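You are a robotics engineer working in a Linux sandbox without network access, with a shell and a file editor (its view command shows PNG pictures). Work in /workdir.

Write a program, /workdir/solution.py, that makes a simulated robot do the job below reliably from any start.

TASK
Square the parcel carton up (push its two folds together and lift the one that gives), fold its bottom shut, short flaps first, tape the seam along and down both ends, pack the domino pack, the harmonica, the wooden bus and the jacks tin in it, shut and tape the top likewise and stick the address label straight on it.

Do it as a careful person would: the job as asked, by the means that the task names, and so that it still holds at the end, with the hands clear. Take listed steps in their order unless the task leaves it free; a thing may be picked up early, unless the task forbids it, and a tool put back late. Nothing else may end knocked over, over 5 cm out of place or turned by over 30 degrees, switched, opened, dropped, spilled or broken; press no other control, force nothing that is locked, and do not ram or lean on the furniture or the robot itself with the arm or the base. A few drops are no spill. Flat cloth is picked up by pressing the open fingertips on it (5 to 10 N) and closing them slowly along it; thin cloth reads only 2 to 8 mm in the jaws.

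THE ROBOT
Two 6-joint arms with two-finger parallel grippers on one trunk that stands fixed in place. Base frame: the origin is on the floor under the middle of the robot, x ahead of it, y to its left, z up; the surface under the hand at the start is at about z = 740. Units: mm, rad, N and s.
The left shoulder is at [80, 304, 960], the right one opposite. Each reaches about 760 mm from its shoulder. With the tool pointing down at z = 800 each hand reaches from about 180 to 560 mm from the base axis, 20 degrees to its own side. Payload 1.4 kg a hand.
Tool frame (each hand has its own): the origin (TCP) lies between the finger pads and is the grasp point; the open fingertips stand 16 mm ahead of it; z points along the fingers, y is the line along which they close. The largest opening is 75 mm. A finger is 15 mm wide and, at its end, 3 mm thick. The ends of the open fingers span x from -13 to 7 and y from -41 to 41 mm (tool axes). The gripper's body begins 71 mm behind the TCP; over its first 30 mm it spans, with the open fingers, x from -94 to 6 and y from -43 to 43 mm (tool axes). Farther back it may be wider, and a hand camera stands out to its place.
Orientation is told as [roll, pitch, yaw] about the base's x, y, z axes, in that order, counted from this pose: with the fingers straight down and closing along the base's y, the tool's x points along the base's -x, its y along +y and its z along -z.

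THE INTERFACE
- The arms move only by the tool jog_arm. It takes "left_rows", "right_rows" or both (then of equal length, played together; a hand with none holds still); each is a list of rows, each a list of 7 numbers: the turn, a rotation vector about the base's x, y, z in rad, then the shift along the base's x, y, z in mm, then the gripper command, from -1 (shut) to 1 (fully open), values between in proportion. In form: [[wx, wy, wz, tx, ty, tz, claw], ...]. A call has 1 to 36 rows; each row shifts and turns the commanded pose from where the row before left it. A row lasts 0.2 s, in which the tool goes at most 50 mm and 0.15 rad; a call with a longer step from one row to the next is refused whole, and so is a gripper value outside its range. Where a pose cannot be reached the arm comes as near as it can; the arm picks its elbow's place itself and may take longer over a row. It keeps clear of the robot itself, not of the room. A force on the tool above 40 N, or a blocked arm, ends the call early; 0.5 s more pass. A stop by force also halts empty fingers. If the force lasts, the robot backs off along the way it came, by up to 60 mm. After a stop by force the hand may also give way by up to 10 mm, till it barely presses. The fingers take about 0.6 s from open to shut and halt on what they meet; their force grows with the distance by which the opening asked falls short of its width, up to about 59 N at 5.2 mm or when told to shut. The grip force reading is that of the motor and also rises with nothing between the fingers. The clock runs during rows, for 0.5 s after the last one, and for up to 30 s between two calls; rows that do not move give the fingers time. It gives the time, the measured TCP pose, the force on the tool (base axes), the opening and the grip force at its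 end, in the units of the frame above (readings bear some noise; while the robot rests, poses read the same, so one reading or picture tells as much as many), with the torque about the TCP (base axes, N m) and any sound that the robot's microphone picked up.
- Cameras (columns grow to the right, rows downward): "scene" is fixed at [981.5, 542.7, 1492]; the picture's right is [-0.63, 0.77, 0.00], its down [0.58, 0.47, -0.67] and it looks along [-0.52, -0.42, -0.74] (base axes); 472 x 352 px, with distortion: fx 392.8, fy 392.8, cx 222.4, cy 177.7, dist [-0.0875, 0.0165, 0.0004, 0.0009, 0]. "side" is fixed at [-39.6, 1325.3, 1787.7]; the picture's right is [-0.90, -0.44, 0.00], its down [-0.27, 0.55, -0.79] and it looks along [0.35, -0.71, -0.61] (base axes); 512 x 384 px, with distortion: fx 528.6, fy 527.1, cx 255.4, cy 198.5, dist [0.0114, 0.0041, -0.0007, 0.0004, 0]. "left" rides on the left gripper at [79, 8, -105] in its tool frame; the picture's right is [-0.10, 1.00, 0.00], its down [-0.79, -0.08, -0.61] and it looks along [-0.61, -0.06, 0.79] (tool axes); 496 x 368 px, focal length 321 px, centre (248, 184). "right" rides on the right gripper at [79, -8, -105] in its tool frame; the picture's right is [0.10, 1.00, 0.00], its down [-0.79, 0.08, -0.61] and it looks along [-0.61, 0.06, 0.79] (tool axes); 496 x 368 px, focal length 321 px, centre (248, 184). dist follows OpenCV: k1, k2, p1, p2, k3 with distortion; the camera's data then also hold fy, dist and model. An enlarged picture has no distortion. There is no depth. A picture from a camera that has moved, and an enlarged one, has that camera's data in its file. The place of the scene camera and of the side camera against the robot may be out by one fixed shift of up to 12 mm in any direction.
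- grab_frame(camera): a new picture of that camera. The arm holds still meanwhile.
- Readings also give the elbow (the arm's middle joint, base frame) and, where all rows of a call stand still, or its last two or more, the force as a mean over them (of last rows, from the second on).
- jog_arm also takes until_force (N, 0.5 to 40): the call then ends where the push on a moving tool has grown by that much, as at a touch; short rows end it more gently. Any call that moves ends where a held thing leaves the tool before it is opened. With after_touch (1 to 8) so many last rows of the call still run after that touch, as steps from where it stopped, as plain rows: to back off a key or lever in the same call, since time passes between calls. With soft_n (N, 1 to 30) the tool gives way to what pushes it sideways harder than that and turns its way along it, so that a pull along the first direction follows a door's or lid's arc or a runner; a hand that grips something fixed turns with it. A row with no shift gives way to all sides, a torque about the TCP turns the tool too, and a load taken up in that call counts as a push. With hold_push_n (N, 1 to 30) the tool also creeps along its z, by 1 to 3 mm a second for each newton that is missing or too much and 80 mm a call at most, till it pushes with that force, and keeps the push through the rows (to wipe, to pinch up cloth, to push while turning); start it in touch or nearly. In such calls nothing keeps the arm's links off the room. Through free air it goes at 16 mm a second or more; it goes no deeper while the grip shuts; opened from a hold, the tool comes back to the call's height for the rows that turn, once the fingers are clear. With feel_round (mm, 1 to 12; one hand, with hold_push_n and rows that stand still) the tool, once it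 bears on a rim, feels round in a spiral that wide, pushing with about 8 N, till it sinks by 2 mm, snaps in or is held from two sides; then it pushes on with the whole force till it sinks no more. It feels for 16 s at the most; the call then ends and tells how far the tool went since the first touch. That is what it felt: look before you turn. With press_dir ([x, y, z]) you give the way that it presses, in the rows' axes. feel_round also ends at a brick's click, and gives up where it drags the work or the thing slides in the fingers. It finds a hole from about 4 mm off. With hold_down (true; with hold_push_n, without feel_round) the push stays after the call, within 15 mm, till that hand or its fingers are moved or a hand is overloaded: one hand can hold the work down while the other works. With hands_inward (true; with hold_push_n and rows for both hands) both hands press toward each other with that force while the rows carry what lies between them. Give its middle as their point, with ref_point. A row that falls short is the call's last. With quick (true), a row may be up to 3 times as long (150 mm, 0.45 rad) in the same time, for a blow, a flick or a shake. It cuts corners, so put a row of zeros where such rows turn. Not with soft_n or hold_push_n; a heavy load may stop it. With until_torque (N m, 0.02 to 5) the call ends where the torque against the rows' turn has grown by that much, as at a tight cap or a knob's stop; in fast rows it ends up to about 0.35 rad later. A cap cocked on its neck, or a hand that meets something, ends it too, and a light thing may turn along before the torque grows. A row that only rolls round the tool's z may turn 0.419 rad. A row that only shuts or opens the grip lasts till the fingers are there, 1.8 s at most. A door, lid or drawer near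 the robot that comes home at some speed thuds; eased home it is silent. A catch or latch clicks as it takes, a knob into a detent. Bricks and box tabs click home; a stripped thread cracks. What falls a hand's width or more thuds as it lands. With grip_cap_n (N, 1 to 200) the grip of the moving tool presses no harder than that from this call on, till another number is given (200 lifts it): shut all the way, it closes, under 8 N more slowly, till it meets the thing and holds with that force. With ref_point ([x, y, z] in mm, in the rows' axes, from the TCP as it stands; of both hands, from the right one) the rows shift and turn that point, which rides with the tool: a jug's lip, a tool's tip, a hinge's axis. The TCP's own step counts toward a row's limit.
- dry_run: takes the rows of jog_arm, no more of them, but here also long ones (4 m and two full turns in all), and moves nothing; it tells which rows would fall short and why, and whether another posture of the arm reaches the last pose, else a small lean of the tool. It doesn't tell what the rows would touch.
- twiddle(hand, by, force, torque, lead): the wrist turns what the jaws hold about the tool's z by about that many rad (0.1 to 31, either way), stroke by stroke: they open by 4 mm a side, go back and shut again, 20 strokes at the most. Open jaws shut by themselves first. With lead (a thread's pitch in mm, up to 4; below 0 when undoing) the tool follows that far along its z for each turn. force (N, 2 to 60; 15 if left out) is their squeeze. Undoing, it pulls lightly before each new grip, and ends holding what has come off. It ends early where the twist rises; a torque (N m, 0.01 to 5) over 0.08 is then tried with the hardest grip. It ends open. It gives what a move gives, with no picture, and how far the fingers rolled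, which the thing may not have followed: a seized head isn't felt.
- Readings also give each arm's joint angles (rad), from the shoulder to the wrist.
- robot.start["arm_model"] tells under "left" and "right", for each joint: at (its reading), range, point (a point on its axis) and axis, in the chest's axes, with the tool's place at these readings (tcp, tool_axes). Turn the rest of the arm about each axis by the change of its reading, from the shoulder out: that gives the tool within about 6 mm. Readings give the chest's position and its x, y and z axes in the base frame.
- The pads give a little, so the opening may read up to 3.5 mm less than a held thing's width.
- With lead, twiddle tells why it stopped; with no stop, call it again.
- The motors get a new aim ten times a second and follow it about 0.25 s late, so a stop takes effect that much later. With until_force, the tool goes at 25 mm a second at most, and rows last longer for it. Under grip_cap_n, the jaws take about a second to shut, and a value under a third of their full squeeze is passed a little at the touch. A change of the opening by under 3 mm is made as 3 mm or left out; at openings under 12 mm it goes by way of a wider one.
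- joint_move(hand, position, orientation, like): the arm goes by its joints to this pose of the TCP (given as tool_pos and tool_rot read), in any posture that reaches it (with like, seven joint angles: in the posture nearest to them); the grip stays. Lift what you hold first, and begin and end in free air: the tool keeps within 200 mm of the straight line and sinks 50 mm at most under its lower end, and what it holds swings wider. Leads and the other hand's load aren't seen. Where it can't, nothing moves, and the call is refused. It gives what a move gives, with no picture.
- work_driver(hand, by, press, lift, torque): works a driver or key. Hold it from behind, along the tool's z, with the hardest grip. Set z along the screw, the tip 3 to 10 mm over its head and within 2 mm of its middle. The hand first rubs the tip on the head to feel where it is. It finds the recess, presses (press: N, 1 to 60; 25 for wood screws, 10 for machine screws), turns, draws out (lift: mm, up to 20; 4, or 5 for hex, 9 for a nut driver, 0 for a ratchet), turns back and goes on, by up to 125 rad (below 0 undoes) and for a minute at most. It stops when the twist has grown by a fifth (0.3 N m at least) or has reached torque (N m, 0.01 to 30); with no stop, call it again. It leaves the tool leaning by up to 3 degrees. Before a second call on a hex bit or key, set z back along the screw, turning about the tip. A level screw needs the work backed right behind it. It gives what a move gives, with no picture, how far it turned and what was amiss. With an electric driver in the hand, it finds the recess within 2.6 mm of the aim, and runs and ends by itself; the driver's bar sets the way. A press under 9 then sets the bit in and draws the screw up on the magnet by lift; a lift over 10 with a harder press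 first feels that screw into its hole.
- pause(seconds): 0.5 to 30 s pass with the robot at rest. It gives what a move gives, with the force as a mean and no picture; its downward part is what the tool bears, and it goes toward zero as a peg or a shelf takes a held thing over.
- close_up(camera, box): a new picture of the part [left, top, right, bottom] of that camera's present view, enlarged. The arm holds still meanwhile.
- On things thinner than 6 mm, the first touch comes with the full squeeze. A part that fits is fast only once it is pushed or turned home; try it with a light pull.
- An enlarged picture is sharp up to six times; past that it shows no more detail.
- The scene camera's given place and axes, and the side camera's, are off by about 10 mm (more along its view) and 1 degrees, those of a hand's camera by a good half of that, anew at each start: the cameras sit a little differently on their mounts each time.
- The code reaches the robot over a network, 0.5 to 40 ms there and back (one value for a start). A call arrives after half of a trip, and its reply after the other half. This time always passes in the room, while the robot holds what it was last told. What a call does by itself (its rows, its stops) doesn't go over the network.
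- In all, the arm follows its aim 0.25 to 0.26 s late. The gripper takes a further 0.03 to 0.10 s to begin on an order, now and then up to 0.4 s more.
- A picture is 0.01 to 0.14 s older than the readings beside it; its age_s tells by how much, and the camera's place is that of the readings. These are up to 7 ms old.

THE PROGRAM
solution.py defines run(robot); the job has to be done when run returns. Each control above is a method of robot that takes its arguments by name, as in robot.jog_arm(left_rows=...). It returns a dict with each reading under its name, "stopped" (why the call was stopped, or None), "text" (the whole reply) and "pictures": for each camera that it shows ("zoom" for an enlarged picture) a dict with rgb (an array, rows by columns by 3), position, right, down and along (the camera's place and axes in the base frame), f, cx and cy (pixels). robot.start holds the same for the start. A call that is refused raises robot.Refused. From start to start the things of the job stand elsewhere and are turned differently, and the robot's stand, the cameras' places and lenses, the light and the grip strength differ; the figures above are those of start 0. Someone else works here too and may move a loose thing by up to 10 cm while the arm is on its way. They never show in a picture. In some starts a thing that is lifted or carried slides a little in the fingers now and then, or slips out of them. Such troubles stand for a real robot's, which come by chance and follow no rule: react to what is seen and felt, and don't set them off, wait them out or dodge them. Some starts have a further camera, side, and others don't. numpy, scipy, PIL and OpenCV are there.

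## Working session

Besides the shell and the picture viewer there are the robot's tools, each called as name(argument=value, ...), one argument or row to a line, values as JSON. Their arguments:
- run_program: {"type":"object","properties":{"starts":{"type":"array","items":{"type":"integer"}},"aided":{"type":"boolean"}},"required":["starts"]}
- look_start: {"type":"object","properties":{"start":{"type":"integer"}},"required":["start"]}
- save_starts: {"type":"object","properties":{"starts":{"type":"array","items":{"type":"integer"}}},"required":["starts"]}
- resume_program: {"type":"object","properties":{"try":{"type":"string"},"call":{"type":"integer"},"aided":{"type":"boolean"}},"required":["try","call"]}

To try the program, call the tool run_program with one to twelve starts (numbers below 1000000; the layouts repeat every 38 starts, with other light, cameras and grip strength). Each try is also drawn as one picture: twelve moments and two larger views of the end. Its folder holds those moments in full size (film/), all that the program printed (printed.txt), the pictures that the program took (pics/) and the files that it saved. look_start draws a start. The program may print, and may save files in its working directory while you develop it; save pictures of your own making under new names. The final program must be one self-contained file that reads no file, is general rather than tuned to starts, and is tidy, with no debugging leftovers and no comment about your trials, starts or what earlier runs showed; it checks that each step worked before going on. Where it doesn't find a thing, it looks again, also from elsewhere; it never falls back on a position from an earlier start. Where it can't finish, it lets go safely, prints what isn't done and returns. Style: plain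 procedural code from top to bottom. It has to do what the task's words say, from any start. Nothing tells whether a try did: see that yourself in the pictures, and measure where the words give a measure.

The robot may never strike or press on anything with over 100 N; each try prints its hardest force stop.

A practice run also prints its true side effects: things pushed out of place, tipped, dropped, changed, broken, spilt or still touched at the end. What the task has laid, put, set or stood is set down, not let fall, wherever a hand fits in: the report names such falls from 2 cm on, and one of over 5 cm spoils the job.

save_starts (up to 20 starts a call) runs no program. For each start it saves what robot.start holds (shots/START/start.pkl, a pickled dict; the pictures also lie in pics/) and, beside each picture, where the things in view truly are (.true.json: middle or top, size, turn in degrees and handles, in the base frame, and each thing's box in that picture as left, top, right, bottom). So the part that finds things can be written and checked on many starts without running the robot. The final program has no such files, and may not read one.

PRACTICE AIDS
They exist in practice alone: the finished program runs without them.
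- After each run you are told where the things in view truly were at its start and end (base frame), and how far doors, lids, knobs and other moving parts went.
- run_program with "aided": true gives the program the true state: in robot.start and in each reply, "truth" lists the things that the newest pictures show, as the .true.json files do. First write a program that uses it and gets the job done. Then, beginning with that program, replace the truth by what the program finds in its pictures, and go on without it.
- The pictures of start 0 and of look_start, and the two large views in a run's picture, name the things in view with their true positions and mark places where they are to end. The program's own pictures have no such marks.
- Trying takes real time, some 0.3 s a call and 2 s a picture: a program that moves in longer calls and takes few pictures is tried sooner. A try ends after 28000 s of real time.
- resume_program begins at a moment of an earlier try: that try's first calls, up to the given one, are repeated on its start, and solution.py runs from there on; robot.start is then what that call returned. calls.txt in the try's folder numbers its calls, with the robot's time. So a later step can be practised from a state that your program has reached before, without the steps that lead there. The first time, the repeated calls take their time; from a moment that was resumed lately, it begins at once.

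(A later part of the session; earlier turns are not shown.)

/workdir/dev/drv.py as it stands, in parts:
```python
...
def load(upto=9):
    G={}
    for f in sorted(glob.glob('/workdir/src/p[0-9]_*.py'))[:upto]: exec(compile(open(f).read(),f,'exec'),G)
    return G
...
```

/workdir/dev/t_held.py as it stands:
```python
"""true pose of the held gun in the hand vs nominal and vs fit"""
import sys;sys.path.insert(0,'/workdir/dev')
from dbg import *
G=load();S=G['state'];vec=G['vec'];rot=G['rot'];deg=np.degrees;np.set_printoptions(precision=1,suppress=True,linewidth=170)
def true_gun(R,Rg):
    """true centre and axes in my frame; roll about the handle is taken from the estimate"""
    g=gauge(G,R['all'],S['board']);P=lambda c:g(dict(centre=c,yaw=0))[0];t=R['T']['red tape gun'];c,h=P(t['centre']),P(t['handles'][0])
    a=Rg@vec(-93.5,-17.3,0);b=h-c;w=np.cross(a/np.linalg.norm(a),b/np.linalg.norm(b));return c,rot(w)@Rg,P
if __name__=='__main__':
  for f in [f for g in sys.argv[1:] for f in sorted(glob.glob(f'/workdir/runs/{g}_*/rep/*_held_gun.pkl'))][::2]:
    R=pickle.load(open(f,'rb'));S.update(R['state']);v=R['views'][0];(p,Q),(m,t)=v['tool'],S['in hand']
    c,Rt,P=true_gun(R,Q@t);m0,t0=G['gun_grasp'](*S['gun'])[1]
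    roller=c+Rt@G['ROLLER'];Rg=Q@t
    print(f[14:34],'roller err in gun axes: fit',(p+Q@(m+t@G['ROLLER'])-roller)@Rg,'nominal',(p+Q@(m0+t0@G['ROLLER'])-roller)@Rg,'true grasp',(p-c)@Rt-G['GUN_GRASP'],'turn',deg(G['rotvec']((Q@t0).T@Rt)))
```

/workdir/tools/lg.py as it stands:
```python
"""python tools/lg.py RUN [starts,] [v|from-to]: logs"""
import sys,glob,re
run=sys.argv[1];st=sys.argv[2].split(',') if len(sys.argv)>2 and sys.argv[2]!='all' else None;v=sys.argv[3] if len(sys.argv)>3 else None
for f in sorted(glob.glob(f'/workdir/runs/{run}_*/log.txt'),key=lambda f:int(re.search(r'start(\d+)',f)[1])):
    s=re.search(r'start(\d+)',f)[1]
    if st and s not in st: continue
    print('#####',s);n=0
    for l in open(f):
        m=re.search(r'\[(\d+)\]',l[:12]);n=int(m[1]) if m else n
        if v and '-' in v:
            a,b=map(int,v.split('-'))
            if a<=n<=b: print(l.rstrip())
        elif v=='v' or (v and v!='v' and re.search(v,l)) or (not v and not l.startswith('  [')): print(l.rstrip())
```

View /workdir/v/a.png

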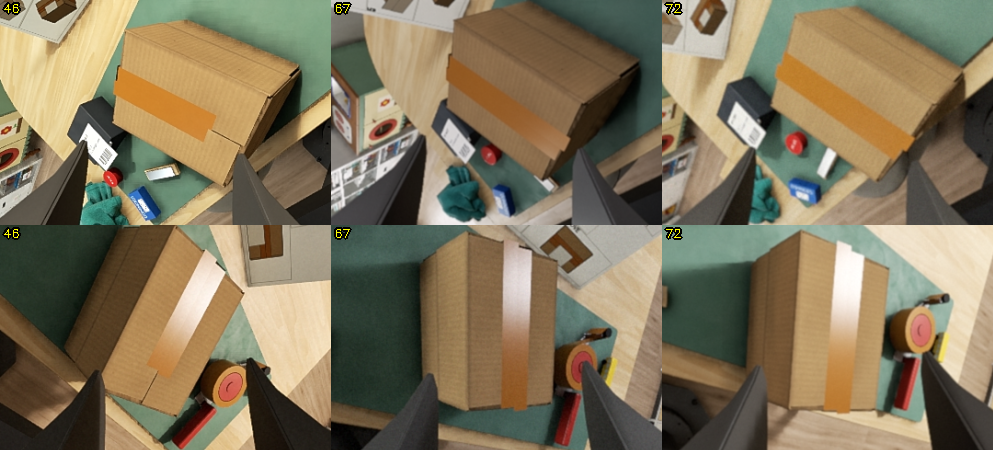

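```bash
cd /workdir; cat > dev/t_held3.py <<'E'
from t_held import *
for f in [f for g in sys.argv[1:] for f in sorted(glob.glob(f'/workdir/runs/{g}_*/rep/*_held_gun.pkl'))]:
    R=pickle.load(open(f,'rb'));S.update(R['state']);v=R['views'][0];(p,Q),(m,t)=v['tool'],S['in hand']
    c,Rt,P=true_gun(R,Q@t);print(f[23:33].replace('/rep/',':'),'z%.1f'%R['found'][2],'err%.1f'%((p+Q@(m+t@G['ROLLER'])-c-Rt@G['ROLLER'])@(Q@t))[2],'turn%.1f'%deg(G['rotvec']((Q@t).T@Rt))[1],end=' | ')
E
cd dev; python3 t_held3.py 093; cd ..; echo; python3 tools/lg.py 093 52 'gun q|!!|out of reach|meet' | cut -c1-130 | head -16; python3 tools/lg.py 093 52 144-160 | cut -c1-100
```

```text
40:190 z4.4 err0.3 turn0.5 | 40:399 z4.2 err-1.3 turn0.3 | 40:451 z4.1 err-0.3 turn0.5 | 45:139 z0.8 err4.8 turn0.4 | 45:351 z1.1 err-1.4 turn-0.3 | 45:402 z0.4 err0.8 turn0.1 | 46:156 z7.6 err13.6 turn4.2 | 46:208 z0.0 err0.4 turn-0.2 | 46:408 z-0.2 err0.3 turn-0.0 | 50:152 z5.3 err-2.0 turn0.4 | 50:375 z3.6 err-0.8 turn-0.1 | 52:269 z3.1 err-1.4 turn0.1 | 67:148 z3.9 err-3.3 turn-0.3 | 67:351 z3.3 err-3.2 turn0.0 | 71:138 z-0.8 err-0.0 turn0.2 | 71:355 z-2.6 err-1.3 turn0.1 | 71:406 z-2.4 err-1.4 turn0.1 | 72:174 z1.5 err-0.9 turn0.4 | 72:226 z1.1 err1.2 turn0.4 | 
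##### 52
[153] gun q0.83 at [ 327.7 -250.8] 1.8 err [4.3 1.9] 0.7 tilt 0
[156] gun q0.83 at [ 342.6 -253.5] -0.1 err [19.2 -0.7] -1.2 tilt 0
[159] gun q0.82 at [ 326.8 -252.6] 1.2 err [3.4 0.2] 0.1 tilt 0
[162] gun q0.82 at [ 342.9 -253.3] -0.1 err [19.6 -0.6] -1.2 tilt 0
[165] gun q0.83 at [ 328.6 -252.3] 1.2 err [5.2 0.4] 0.2 tilt 0
[168] gun q0.82 at [ 343.9 -253.4] -0.1 err [20.5 -0.6] -1.1 tilt 0
[171] gun q0.82 at [ 328.1 -252.4] 1.7 err [4.8 0.4] 0.6 tilt 0
[174] gun q0.82 at [ 347.8 -253.9] -0.3 err [24.4 -1.2] -1.4 tilt 0
[177] gun q0.82 at [ 328.7 -252.7] 1.4 err [5.3 0. ] 0.3 tilt 0
[180] gun q0.81 at [ 351.8 -254. ] -0.4 err [28.5 -1.2] -1.5 tilt 0
!! [181] Could not tape the bottom: the tape gun cannot be taken tape:113 tape_seam:159 take_gun:82
[196] gun q0.82 at [ 326.3 -252.1] 1.6 err [2.9 0.7] 0.5 tilt 0
[199] gun q0.82 at [ 351.1 -254.8] -0.5 err [27.7 -2.1] -1.5 tilt 0
[202] gun q0.83 at [ 328.3 -252.5] 1.4 err [4.9 0.3] 0.3 tilt 0
[205] gun q0.81 at [ 350.8 -253.4] -0.5 err [27.4 -0.7] -1.6 tilt 0
##### 52
  [144] lr l [ 279.   96. 1141.] F[ 0. -1. -0.] w74.9 r [ 311. -196. 1142.] F[ 0. -0. -1.] w74.2
[146] carton q0.78 on flaps [394.1 -45.9] 17.5 sh 90.0 fl [90. 90. 80. 48.] | err [1.7 0.5 0.2] -1.4
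=== [146] tape the bottom  t=403 real=477 cpu=40
  [147] r r [ 341. -384. 1047.] F[-1.  1.  0.] w74.2
  [148] l l [ 329.  -57. 1010.] F[ 1. -2.  0.] w74.9
  [149] l l [ 327.  -70. 1009.] F[-2.  2. -2.] w74.9
  [150] l l [335. -79. 933.] F[-2.  0.  7.] w74.9
  [151] l l [329. -71. 916.] F[ 0. -1. 20.] w74.9
  [152] r r [ 298. -257.  930.] F[ 1. -1.  1.] w74.2
[153] gun q0.83 at [ 327.7 -250.8] 1.8 err [4.3 1.9] 0.7 tilt 0
  [154] r r [ 282. -268.  823.] F[ 1. -0. -1.] w55.4
  [155] r r [ 283. -270.  806.] F[0. 1. 2.] w55.4
[156] gun q0.83 at [ 342.6 -253.5] -0.1 err [19.2 -0.7] -1.2 tilt 0
  [157] r r [ 283. -270.  836.] F[-0. -0. -0.] w55.4
  [158] r r [ 300. -255.  931.] F[-2.  1. -0.] w74.9
[159] gun q0.82 at [ 326.8 -252.6] 1.2 err [3.4 0.2] 0.1 tilt 0
  [160] r r [ 280. -269.  823.] F[ 2.  0. -1.] w55.0
```

```bash
cd /workdir; python3 tools/lg.py 093 52 181-195 | cut -c1-130;  python3 tools/lg.py 093 52 'carton q' | tail -4 | cut -c1-70; python3 tools/lg.py 093 52 240-290 | grep 'gun q\|meet\|reach\|w2[0-9]' | head -22 | cut -c1-150
```

```text
##### 52
  [181] r r [ 283. -271.  836.] F[-0. -0. -1.] w55.0
!! [181] Could not tape the bottom: the tape gun cannot be taken tape:113 tape_seam:159 take_gun:82
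  [182] l l [330. -70. 916.] F[ 1. -1. 18.] w74.9
  [183] l l [274. -30. 983.] F[ 1.  0. -2.] w74.9
  [184] r r [ 284. -271.  836.] F[ 0. -0. -2.] w55.0
  [185] r r [ 278. -271.  946.] F[ 0. -1. -2.] w55.0
  [186] l l [ 340.  392. 1048.] F[2. 1. 1.] w74.9
  [187] r r [ 344. -384. 1045.] F[-1.  0. -1.] w55.0
  [188] lr l [ 314.  115. 1140.] F[ 0. -0. -1.] w74.9 r [ 311. -199. 1143.] F[ 1. -1.  1.] w74.9
[190] carton q0.84 on flaps [380.7 -27.6] 14.6 sh 86.7 fl [88. 90. 79. 53.] | err [ 4.1 -0.9  0.1] -0.1 wz -1.00 TRUE sh 87.4 fl [
  [191] r r [ 340. -384. 1046.] F[ 0.  1. -0.] w74.9
  [192] l l [ 315.  -46. 1009.] F[1. 1. 0.] w74.9
  [193] l l [320. -57. 931.] F[-1.  0.  7.] w74.9
  [194] l l [316. -49. 917.] F[-0. -1. 19.] w74.9
  [195] r r [ 300. -243.  931.] F[-1. -1. -0.] w74.9
[146] carton q0.78 on flaps [394.1 -45.9] 17.5 sh 90.0 fl [90. 90. 80.
[190] carton q0.84 on flaps [380.7 -27.6] 14.6 sh 86.7 fl [88. 90. 79.
[234] carton q0.85 on flaps [360.7  -3.5] 8.7 sh 88.1 fl [85. 88. 53. 
[307] carton q0.85 on flaps [359.1  -0.1] 8.0 sh 88.0 fl [88. 79. 76. 
[241] gun q0.83 at [ 326.  -252.1] 0.8 err [2.6 0.7] -0.2 tilt 0
[244] gun q0.83 at [ 347. -254.] -0.4 err [23.6 -1.3] -1.5 tilt 0
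[247] gun q0.83 at [ 327.9 -252.4] 1.3 err [4.5 0.4] 0.3 tilt 0
[250] gun q0.82 at [ 341.7 -252.8] -0.1 err [18.3 -0. ] -1.2 tilt 0
  [252] r r [ 279. -271.  758.] F[ 0. -1.  2.] w21.8
  [253] r r [ 276. -273.  786.] F[ 0. -0. -5.] w21.8
  [254] r r [ 309. -272.  773.] F[-2.  1. -4.] w21.8
  [255] r r [ 315. -272.  773.] F[-2.  0. -4.] w21.8
  [256] r r [ 316. -271.  757.] F[-2. -0. 13.] w21.8
[260] gun q0.81 at [ 369.9 -250.2] 0.1 err [4.5 0.5] 1.0 tilt 0
[263] gun q0.73 at [ 375.3 -250.1] -0.3 err [9.9 0.6] 0.6 tilt 0
  [265] r r [ 332. -269.  764.] F[-1.  0.  0.] w21.8
  [266] r r [ 320. -271.  835.] F[ 1. -1. -6.] w21.8
  [267] r r [ 360.  -30. 1254.] F[-0. -1. -7.] w21.8
  [268] r r [ 420.   14. 1108.] F[-0. -1. -4.] w21.8
[269] held gun q0.85 [2.1 3.5 3.1] err centre [6.4 2.6 2. ] handle [7.9 3.1 2.5] tilt -0.6
  [270] r r [ 460.   26. 1058.] F[-4. -2. -6.] w21.8
  [271] r r [ 458.   26. 1056.] F[-0.  1. -5.] w21.8
  [272] r r [ 456.   26. 1058.] F[ 3.  2. -4.] w21.8
  [273] r r [ 445.   25. 1058.] F[10.  1. -3.] w21.8
  [274] r r [ 432.   23. 1095.] F[ 4.  2. -4.] w21.8  heard: rip
  [275] r r [ 357.   10. 1088.] F[ 1. -1.  5.] w21.8  heard: rip, rip
```

```bash
cd /workdir; wc -l src/*.py; cat src/p6_tape.py
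```

```text
  494 src/p1_core.py
  176 src/p2_camera.py
  114 src/p3_calib.py
  174 src/p4_things.py
  396 src/p5_carton.py
  194 src/p6_tape.py
  193 src/p7_pack.py
  132 src/p8_label.py
  235 src/p9_run.py
 2108 total


# ---------------------------------------------------------------- taping

GUN_GRASP = vec(-48, -17.5, -4)         # the tool's place in the gun's frame
FINGER_EDGE = vec(6, 0, 16)
ROLLER_AT_WALL = HALF_LONG + CARD / 2 + ROLLER_RADIUS
FAR_SLANT, NEAR_SLANT, TAPE_END = 0.38, 0.88, -40


def gun_grasp(gun, tilt):
    return vec(*gun[:2], BOARD_TOP + GUN_HALF_WIDTH) + rot(Z * gun[2]) @ GUN_GRASP, pointing(gun[2], tilt)


def gun_in_hand(tilt, too_high=0.0):
    """The gun's pose in the frame of the tool that took it."""
    return pointing(0, tilt).T @ -(GUN_GRASP + Z * too_high), pointing(0, tilt).T


def gun_tilt(gun):
    """How far the trunk allows the fingers to be tilted that take the lying gun by its handle."""
    for tilt in np.arange(0.8, -0.5, -0.05):
        q = motor_joints("right", gun_grasp(gun, tilt))[0]
        if own_room("right", q, arm_balls("right", q, hand_balls("right", 55))) > 0:
            break
    return tilt


def handy_place(gun):
    """Where the gun has to lie for the tilt that taping needs: where it is, or else a little farther from the trunk."""
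    if gun_tilt(gun) > 0.33:
        return gun
    return next((gun + X * ahead for ahead in range(0, 150, 3) if gun_tilt(gun + X * ahead) > 0.43), gun)


def note_gun(figures):
    state["gun"], state["solids"]["gun"] = figures, lying_gun(*figures)


def find_gun():
    """Measure the tape gun where it lies."""
    views = []
    for toward, distance in ((0, 330), (0.8, 400), (-0.8, 400)):
        views += look({"right": vec(*state["gun"][:2], BOARD_TOP)}, distance, toward, 1.3)
        found, quality = see_gun(views)
        report("gun", views, found, quality)
        if quality > 0.6:
            note_gun(found)
            return found
    raise RuntimeError("the tape gun is not to be seen")


def gun_still_there():
    view = snapshot("right")
    found, quality = fit_shape([view], [signal(view, ["red", "orange"], ["board"])], lambda f: lying_gun(*f, nose=False),
                               state["gun"], vec(15, 15, 0.06))
    report("gun", [view], found, quality)
    return quality > 0.25 and norm(found[:2] - state["gun"][:2]) < 14


def take_gun():
    for _ in range(5):
        gun = find_gun()
        tilt = gun_tilt(gun)
        grasp = gun_grasp(gun, tilt)
        travel({"right": raised(grasp, 65)}, opening=55)
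        move({"right": [raised(grasp, 48)]}, 20)
        if gun_still_there() and not move({"right": [grasp]}, 20, until_force=16):
            grip(["right"], 0, 5, grip_cap_n=200)
            too_high = tool_pose("right")[0][2] - grasp[0][2]
            if 17 < jaw_width("right") < 27 and too_high < 10:
                pick_up("right", "gun", grasp)
                state["in hand"] = gun_in_hand(tilt, too_high)
                state.setdefault("gun home", handy_place(gun))
                move({"right": [raised(grasp, 80 if tilt > 0.33 else 30)]}, 20)
                if tilt > 0.33:
                    return
                put_gun_back()
                continue
            grip(["right"], 55)
        move({"right": [raised(grasp, 80)]})
    raise RuntimeError("the tape gun cannot be taken")


def check_gun_in_hand():
    """The hand's own camera, which sees the handle's butt, must show the gun as it was taken."""
    view = snapshot("right")
    (p, R), (middle, turned) = view["tool"], state["in hand"]
    slid, quality = fit_shape([view], [signal(view, ["red", "orange"], ["board", "wood", "white", "card"])],
                              lambda f: gun_solid(p + R @ (middle + turned @ (f + 6 * X)), R @ turned, nose=False),
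                              np.zeros(3), vec(4, 1, 6))
    report("held gun", [view], slid, quality)
    require(quality > 0.5 and abs(slid[0]) < 14 and abs(slid[2]) < 8, "the tape gun has slid in the fingers")


def put_gun_back():
    x, y, yaw = state["gun home"]
    middle, turned = state["in hand"]
    R = rot(Z * yaw) @ turned.T
    pose = vec(x, y, BOARD_TOP + GUN_HALF_WIDTH) - R @ middle, R
    if norm(tool_pose("right")[0] - pose[0]) > 80:
        travel({"right": raised(pose, 50)}, speed=30)
    settle({"right": raised(pose, 15)})
    move({"right": [raised(pose, -4)]}, 5, wait=1)
    grip(["right"], 55)
    let_go("right")
    note_gun(state.pop("gun home"))
    move({"right": [raised(pose, 75)]})


def roller_pose(top, near, in_hand, ahead, height, slant):
    """The pose that has the gun's roller so far toward the seam's near end, and the roller's place in the tool's frame."""
    handle, across, at = near * np.sin(slant) + Z * np.cos(slant), cross(Z, near), in_hand[0] + in_hand[1] @ ROLLER
    return placing(top + near * ahead + Z * height, axes(-handle, cross(handle, across), across) @ in_hand[1].T, at), at


def room_to_tape(place, in_hand, doubt=0):
    """Above zero where the right arm gets to both ends of the seam, also if the carton is off this place by the doubt."""
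    if doubt:
        return min(room_to_tape(place + s * doubt * off, in_hand) for off in np.diag((1, 1, 0.006)) for s in (1, -1))
    top, rooms = vec(*place[:2], carton_frame(*state["carton"])[0][2] + (LONG_WALL + CARD) / 2), []
    for step in ((-ROLLER_AT_WALL - 12, TAPE_END, FAR_SLANT), (ROLLER_AT_WALL, 8, NEAR_SLANT), (ROLLER_AT_WALL, TAPE_END, NEAR_SLANT)):
        q, margin = motor_joints("right", roller_pose(top, -heading(place[2]), in_hand, *step)[0])
        rooms.append(100 * margin)
    return min(*rooms, own_room("right", q, arm_balls("right", q, hand_balls("right", 22))) + 10)


def taping_place(in_hand):
    x, y, _ = state["board"]
    places = [vec(max(400, x - 120) + ahead, max(-100, y - 125) + aside, yaw)
              for ahead in range(0, 61, 10) for aside in (0, 15, 30) for yaw in np.arange(0.05, 0.42, 0.05)]
    places.sort(key=lambda place: -room_to_tape(place, in_hand))
    return max(places[:60], key=lambda place: room_to_tape(place, in_hand, 12))


def tape_seam():
    """Hold the long flaps down, and lay one strip up the far end, along the seam and down the near end."""
    middle, along = carton_frame(*state["carton"])[:2]
    near, top = -along * np.sign(along[0]), middle + Z * (LONG_WALL + CARD) / 2
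    across, wall = cross(Z, near), ROLLER_AT_WALL

    def holding(ahead, aside, inward, height=0, force=0):
        R = pointing(azimuth(-near) - inward, 0.75)
        return pushing("left", placing(top + near * ahead + across * aside + Z * height, R, FINGER_EDGE), -force * Z, FINGER_EDGE)

    def rolling(ahead, height, slant, forward=0, down=0):
        pose, at = roller_pose(top, near, state["in hand"], ahead, height, slant)
        return pushing("right", pose, near * forward - Z * down, at)

    def roll(*steps, speed=6):
        move({"right": [rolling(*step) for step in steps]}, speed, 0.06, wait=1, slack=0.4)
        report("roller", [], (top, near), 0)

    park("right")
    travel({"left": holding(72, 0, 0.6, 85)}, opening=FULL_OPENING)
    move({"left": [holding(72, 0, 0.6)]}, 15)
    move({"left": [holding(72, 0, 0.6, force=16)]}, 5, wait=2)
    expect_carton(long=SQUARE)
    take_gun()
    travel({"right": rolling(-wall - 12, 35, 0.6)}, speed=30)
    check_gun_in_hand()
    move({"right": [rolling(-wall - 12, 0, 0.5), rolling(-wall - 12, TAPE_END, FAR_SLANT)]}, 20)
    settle({"right": rolling(-wall - 9, TAPE_END, FAR_SLANT)})
    state["heard"] = ""
    roll((-wall, TAPE_END, FAR_SLANT, 6), speed=4)
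    roll((-wall, -25, 0.4, 5), (-wall, -8, 0.42, 2), (-wall, 0, 0.45, 1.5))
    roll((4 - wall, 8, 0.52, 1, 1), (13 - wall, ROLLER_RADIUS, 0.6, 0, 5), (-80, ROLLER_RADIUS, 0.65, 0, 7))
    require("rip" in state["heard"], "the tape has not taken hold")
    move({"left": [holding(72, 0, 0.6, 5), holding(72, 0, 0.6, 22)]}, 10)
    move({"left": [holding(60, -50, 0.9, 25), holding(30, -56, 1.2, 25), holding(-20, -56, 1.4, 25), holding(-20, -56, 1.4)]},
         20, opening=0)
    move({"left": [holding(-20, -56, 1.4, force=16)]}, 5, wait=1)
    roll((-30, ROLLER_RADIUS, 0.65, 0, 7), (50, ROLLER_RADIUS, 0.7, 0, 7), (94, ROLLER_RADIUS, NEAR_SLANT, 0, 5))
    roll((wall - 13, ROLLER_RADIUS, NEAR_SLANT, 1, 3), (wall - 1, 5, NEAR_SLANT, 1), (wall, -12, NEAR_SLANT, -2, 1),
         (wall, -28, NEAR_SLANT, -4, 1), (wall, TAPE_END, NEAR_SLANT, -4, 1))
    in_one_piece = "snap" not in state["heard"]
    for slant in (0.62, 0.52, 0.42):
        if "snap" not in state["heard"]:
            roll((wall, TAPE_END, slant, -4, 1))
    roll((wall, TAPE_END, 0.7), (wall + 25, -35, 0.8), (wall + 15, 50, 0.8), speed=10)
    move({"left": [raised(tool_pose("left"), 10), raised(tool_pose("left"), 50)]}, 20)
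    doubt_carton()
    park("left")
    put_gun_back()
    return in_one_piece


def seam_taped():
    """Whether the latest views show tape, or its gleam, on every stretch of the seam."""
    top, Q = carton_frame(*state["carton"])[0] + Z * (LONG_WALL + CARD) / 2, rot(Z * carton_place()[2])
    signals = [signal(view, ["tape", "white"], ["card"]) for view in state["views"]]
    shares = [likeness(state["views"], signals, [(top + Q @ X * along, Q, vec(25, 10, 0.1))]) for along in (-75, -25, 25, 75)]
    report("seam", [], shares, min(shares))
    return min(shares) > 0
```

```bash
cd /workdir; cat src/p9_run.py; cat src/p8_label.py
```

```text
# ---------------------------------------------------------------- the job

def begin(robot):
    state.update(robot=robot, reading=robot.start, heard="", aim={}, mount={}, colour={}, items={},
                 opening={hand: FULL_OPENING for hand in HANDS}, errors={hand: np.zeros(15) for hand in HANDS},
                 load={hand: np.zeros((0, 4)) for hand in HANDS}, holding=dict.fromkeys(HANDS),
                 solids={"table": [(vec(500, 0, 800), np.eye(3), vec(400, 800, 70)),
                                   (vec(700, 0, 900), np.eye(3), vec(110, 500, 200))]})
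    resync(*HANDS)


def furnish(flat, gun, label):
    """Note what stands on the table; all beyond the board's far edge and its left end is kept clear of."""
    x, y, _ = state["board"]
    state["solids"] = {"table": [(vec(x + 200, y, 640), np.eye(3), vec(410, 900, 100)), *board_solid(*state["board"])],
                       "beyond": [(vec(x + 356, y, 857), rot(Y * 0.38), vec(60, 300, 190)),
                                  (vec(x, y + 660, 760), np.eye(3), vec(200, 140, 25))]}
    note_flat(flat)
    note_gun(gun)
    note_label(label)


def survey():
    """Calibrate on the board, and find the flat carton, the tape gun and the label."""
    views = [snapshot(hand) for hand in HANDS]
    for q in SURVEY:
        travel_joints({hand: vec(*q) for hand in HANDS})
        views += [snapshot(hand) for hand in HANDS]
    views, board, flat, misfits = calibrate(views)
    report("survey", views, (board, flat), np.median(misfits))
    require(len(misfits) > 300 and np.median(misfits) < 1.5, "the board and the flat carton cannot be made out")
    views = [dict(view, free=unhidden(view)) for view in views]
    learn_colours(views, flat_solid(*flat), board_solid(*board))
    state.update(board=board, solids={})
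    furnish(flat, see_gun([view for view in views if view["hand"] == "right"])[0],
            see_label([view for view in views if view["hand"] == "left"])[0])


def clear_board():
    """Find the things that are to be packed, and move those that lie where the carton is handled."""
    for hand in HANDS:
        find_items(hand, [name for name in PACKING if PACKING[name][0] == hand])
    for name in PACKING:
        balls = as_balls(state["solids"][name], (np.zeros(3), np.eye(3)))
        if (np.abs(balls[:, 1] - state["board"][1]) - balls[:, 3]).min() < 195:
            take_item(name)
            set_aside(name)


def place_flat():
    x, y, _ = state["board"]
    for _ in range(3):
        flat = see_flat()
        if room_to_raise(flat) > 7:
            return
        slide_flat(max((vec(max(x, 450) + ahead, y + aside, yaw) for ahead in (0, 15) for aside in (-10, 0, 10, 20)
                        for yaw in (-0.2, -0.1, 0)), key=room_to_raise))


def raise_tube():
    if state["carton"][1][3] < 0.25:
        place_flat()
    if state["carton"][1][3] < 1.05:
        lift_fold()
        require(see_carton(shear=0.15)[3] > 1.05, "the fold has not stayed up")


def stand_tube():
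    if state["carton"][0] == "lying":
        stand_up()
        see_carton(shear=0.1)
    require(state["carton"][0] == "on flaps", "the carton has not stood up")


def square_tube():
    true_up(np.radians(132), np.radians(91))
    require(abs(see_carton(shear=0.08)[3] - SQUARE) < 0.11, "the carton is not square")


def shut_short_flaps():
    if abs(wrap(state["carton"][1][2] - SQUARE, np.pi)) > 0.15 or norm(carton_place()[:2] - work_place(SQUARE)[:2]) > 35:
        turn_carton(work_place(SQUARE))
        see_carton()
        require(abs(wrap(state["carton"][1][2] - SQUARE, np.pi)) < 0.15, "the carton has not turned")
    fold_short_flaps(148)
    require(see_carton(short=0.2)[4:6].min() > 0.4, "a short flap still stands up")
    expect_carton(shear=SQUARE, short=SQUARE)
    state["seen"] = state["carton"]


def turn_for_taping():
    in_hand = gun_in_hand(gun_tilt(handy_place(state["gun"])))
    goal = aim = taping_place(in_hand)
    for _ in range(3):
        turn_carton(aim)
        see_carton()
        report("taping room", [], goal * vec(1, 1, 100), room_to_tape(carton_place(), in_hand, 6))
        if room_to_tape(carton_place(), in_hand, 6) > 0:
            return
        aim = aim + np.clip(goal - carton_place(), vec(-10, -10, -0.06), vec(10, 10, 0.06)) / 2
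    require(room_to_tape(carton_place(), in_hand) > -5, "the ends of the seam are out of reach")


def shut_long_flaps():
    for hand in HANDS[::-1]:
        fold_long_flap(hand)
        require(see_carton(long=0.2)[4 + hinges("long")[hand][2]] > 0.6, "a long flap has not folded")


def tape():
    in_one_piece = tape_seam()
    flat = see_carton(long=0.15)[6:].min() > 1.25
    require(seam_taped() and flat and in_one_piece, "the seam is not taped from end to end")
    expect_carton(long=SQUARE)


def turn_up():
    if state["carton"][0] == "on flaps":
        turn_over()
        see_carton(long=0.1)
    require(state["carton"][0] == "on bottom", "the carton has not turned over")


def seek_lost(name):
    """Find a thing that has slipped; what fell over the carton and is not on the table lies in the carton."""
    place = state["items"][name][:2]
    if not succeeds(f"find the {name} on the table", lambda: find_items(PACKING[name][0], [name], [place])):
        require(norm(place - carton_place()[:2]) < 130, f"the {name} is lost")
        print(f"The {name} has fallen into the carton.")
        del state["items"][name], state["solids"][name]


def pack(name):
    if state.pop("lost", None) == name:
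        seek_lost(name)
    if name not in state["items"]:
        return
    if reach_to_pack(carton_place()) < 0.15:
        turn_carton(packing_place())
        see_carton()
    if take_item(name)[2]:
        set_aside(name)
        take_item(name)
    put_in(name)
    see_carton()


def label():
    if "label laid" not in state:
        take_label()
        lay_label()
    press_label(*see_laid_label())
    skew = np.degrees(see_laid_label()[1] - lid_spot()[1])
    print(f"The label lies {abs(skew):.0f} degrees off the seam's line.")


STEPS = (("look the table over", survey), ("clear the board", clear_board),
         ("raise the fold", raise_tube), ("stand the carton up", stand_tube), ("square the carton", square_tube),
         ("fold the bottom's short flaps", shut_short_flaps), ("turn the carton for taping", turn_for_taping),
         ("fold the bottom's long flaps", shut_long_flaps), ("tape the bottom", tape), ("turn the carton over", turn_up),
         *((f"pack the {name}", lambda name=name: pack(name)) for name in PACKING),
         ("fold the top's short flaps", shut_short_flaps), ("turn the carton for taping again", turn_for_taping),
         ("fold the top's long flaps", shut_long_flaps), ("tape the top", tape), ("stick the label on", label),
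         ("take the hands away", lambda: park(*HANDS)))


def note_loss(hand):
    """Note about where a thing has fallen that is no longer in the fingers."""
    name, place = state["holding"][hand], tip_place(hand)[:2]
    let_go(hand)
    print(f"The {name} has slipped from the fingers.")
    if name == "gun":
        note_gun(vec(*place, state["gun"][2]))
    else:
        note_item(name, vec(*place, 0))
        state["lost"] = name


def draw_back(hand):
    """Let go of the carton and take the hand out of the work."""
    pose = tool_pose(hand)
    resync(hand)
    if state["holding"][hand] not in (None, "label"):
        grip([hand], 0, 8)
        if jaw_width(hand) < 10:
            note_loss(hand)
    if not state["holding"][hand]:
        grip([hand], max(jaw_width(hand), 30))
    first = backed_off(pose, 40) if state["carton"][0] == "lying" else raised(pose, 55)
    move({hand: [within_reach(hand, first), within_reach(hand, raised(backed_off(pose, 40), 70))]}, 20)
    resync(hand)


def put_down(hand):
    name = state["holding"][hand]
    if name in PACKING:
        set_aside(name)
    elif name:
        put_gun_back() if name == "gun" else put_label_back()
    park(hand)


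def succeeds(what, action):
    try:
        action()
    except (RuntimeError, ValueError, state["robot"].Refused) as trouble:
        print(f"Could not {what}: {trouble}")
        return False
    return True


def achieved(what, step):
    """Try a step up to three times; after each mishap the hands are freed and the carton is measured anew."""
    for _ in range(3):
        if succeeds(what, step):
            return True
        if "carton" in state:
            doubt_carton()
        for remedy in (draw_back, put_down):
            for hand in HANDS:
                succeeds(f"free the {hand} hand", lambda: remedy(hand))
        if "carton" in state and "label laid" not in state:
            succeeds("find the carton", lambda: see_carton(0.1, 0.1, 0.2))
    return False


def run(robot):
    begin(robot)
    for number, (what, step) in enumerate(STEPS):
        if not achieved(what, step):
            print("Not done:", ", ".join(what for what, _ in STEPS[number:]))
            return
    print("The parcel is packed, taped and labelled.")


# ---------------------------------------------------------------- the label

# The pinch on the corner that overhangs the feeder: the fingertips' place and turn on the label,
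# the tool's axes in the label's frame, and the tilt that keeps the hand off the lid.
PINCH, PINCH_AXES, PINCH_TILT = vec(-35, 14, 0), pointing(-0.8, SQUARE) @ rot(Z * -SQUARE), rot(Y * 0.33) @ rot(X * 0.22)
PINCH_BACK = -unit(level((PINCH_TILT @ PINCH_AXES)[:, 2]))
LABEL_ON_LID = vec(0, 29, 0)


def note_label(figures):
    state["label"], state["solids"]["label"] = figures, label_solid(*figures)
    state["solids"]["feeder"] = feeder_solid(*(figures[:2] + 33 * heading(figures[2])[:2]), figures[2])


def at_label(middle, yaw, offset=(0, 0, 0), pinch=PINCH):
    Q = rot(Z * yaw)
    return placing(middle + Q @ (vec(*pinch[:2], 1) + offset), Q @ rot(Z * pinch[2]) @ PINCH_TILT @ PINCH_AXES)


def pinched_label(pose, pinch):
    """The label as a solid, hanging flat from the fingers."""
    Q = pose[1] @ PINCH_AXES.T @ rot(Z * -pinch[2])
    return [(pose[0] + pose[1] @ TIP - Q @ vec(*pinch[:2], 0), Q, LABEL / 2)]


def label_in_fingers():
    """Let the label hang before the other hand's camera, and measure how it is held."""
    x, y, _ = state["board"]
    travel({"left": placing(vec(390, y + 190, 1010), pointing(0, 0.2))}, speed=25)
    pose = tool_pose("left")
    view = look({"right": pinched_label(pose, PINCH)[0][0]}, 300, SQUARE, 0.5)[0]
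    found, quality = fit_shape([view], [signal(view, ["white"], ["board", "wood", "card", "shaded card"])],
                               lambda f: pinched_label(pose, f), PINCH, vec(5, 5, 0.1))
    report("hanging label", [view], found, quality)
    state["pinch"] = found if quality > 0.5 else PINCH
    return quality > 0.5


def label_on_feeder():
    for toward in (0.3, 0.9):
        views = look({"left": vec(*state["label"][:2], BOARD_TOP + FEEDER[2])}, 280, toward, 1.3)
        found, quality = see_label(views)
        report("label", views, found, quality)
        if quality > 0.6 and norm(found[:2] - state["label"][:2]) < 120:
            note_label(found)
            return True
    return False


def take_label():
    """Pinch the label's free end and peel it off the feeder."""
    require(label_on_feeder(), "the label is not on its feeder")
    middle, yaw = vec(*state["label"][:2], BOARD_TOP + FEEDER[2]), state["label"][2]
    travel({"left": at_label(middle, yaw, 45 * PINCH_BACK)}, 30)
    settle({"left": at_label(middle, yaw, 35 * PINCH_BACK)})
    move({"left": [at_label(middle, yaw)]}, 12)
    grip(["left"], 0, 5, grip_cap_n=200)
    state["solids"]["label"] = [(middle - Z * 15, rot(Z * yaw), vec(50, 38, 20))]
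    pick_up("left", "label", at_label(middle, yaw))
    move({"left": [at_label(middle, yaw, offset) for offset in ((-8, 0, 12), (-28, 0, 40), (-50, 0, 90))]}, 8)
    if not label_in_fingers() and label_on_feeder():
        let_go("left")
        raise RuntimeError("the label has stayed on its feeder")


def put_label_back():
    middle, yaw = vec(*state["label"][:2], BOARD_TOP + FEEDER[2]), state["label"][2]
    travel({"left": at_label(middle, yaw, (0, 0, 80))}, speed=25)
    move({"left": [at_label(middle, yaw, (0, 0, 3))]}, 8)
    grip(["left"], 30)
    let_go("left")
    move({"left": [at_label(middle, yaw, 60 * PINCH_BACK)]}, 12)


def lid_spot():
    """Where the label's middle belongs on the shut carton, and the yaw of the seam."""
    middle, yaw = carton_frame(*state["carton"])[0], carton_place()[2]
    return middle + rot(Z * yaw) @ LABEL_ON_LID + Z * (LONG_WALL + CARD) / 2, yaw


def dabbing(middle, yaw, ahead, aside, height, force=0):
    pose = placing(middle + rot(Z * yaw) @ vec(ahead, aside, height), pointing(0.7, 0.6), FINGER_EDGE)
    return pushing("right", pose, -force * Z, FINGER_EDGE)


def lay_label():
    """Lay the label on the lid, far end first, and hold it there while the fingers draw out from under it."""
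    middle, yaw = lid_spot()

    def laying(height, drawn=0):
        offset = vec(85 - np.sqrt(85 ** 2 - min(height, 60) ** 2), 0, height - 1) + drawn * PINCH_BACK
        return at_label(middle, yaw, offset, state["pinch"])

    park("right")
    travel({"left": laying(95)}, speed=25)
    settle({"left": laying(75)}, 10)
    move({"left": [laying(height) for height in (60, 50, 40, 30, 20, 12)]}, 4)
    let_go("left")
    state["label laid"] = True
    travel({"right": dabbing(middle, yaw, 32, -15, 40)}, 0)
    move({"right": [dabbing(middle, yaw, 32, -15, 6)]}, 12)
    move({"right": [dabbing(middle, yaw, 32, -15, 0, 5)]}, 4, wait=1)
    grip(["left"], 11)
    move({"left": [laying(12, 20), raised(laying(12, 45), 15)]}, 6)
    move({"left": [raised(laying(12, 70), 60)]})
    move({"right": [dabbing(middle, yaw, 32, -15, 25)]}, 10)
    park("left")


def see_laid_label():
    """The middle and yaw of the label on the lid."""
    middle, yaw = lid_spot()
    views = []
    for toward in (0.3, 1.2):
        views += look({hand: middle for hand in HANDS}, 330, toward, 1.2)
        signals = [signal(view, ["white"], ["card", "shaded card", "tape", "board"]) for view in views]
        found, quality = fit_shape(views, signals, lambda f: label_solid(*f, middle[2] + 2), vec(*middle[:2], yaw), vec(12, 12, 0.1))
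        report("label", views, found, quality)
        if quality > 0.5:
            return vec(*found[:2], middle[2]), found[2]
    raise RuntimeError("the label is not on the lid")


def press_label(middle, yaw):
    park("left")
    travel({"right": dabbing(middle, yaw, 38, 0, 25)}, 0)
    for ahead in (38, 12, -14, -40):
        move({"right": [dabbing(middle, yaw, ahead, aside, *step) for aside in (0, -27, 27)
                        for step in ((15,), (3,), (0, 4), (3,), (15,))]}, 8)
    move({"right": [dabbing(middle, yaw, -40, 27, 60)]})
```

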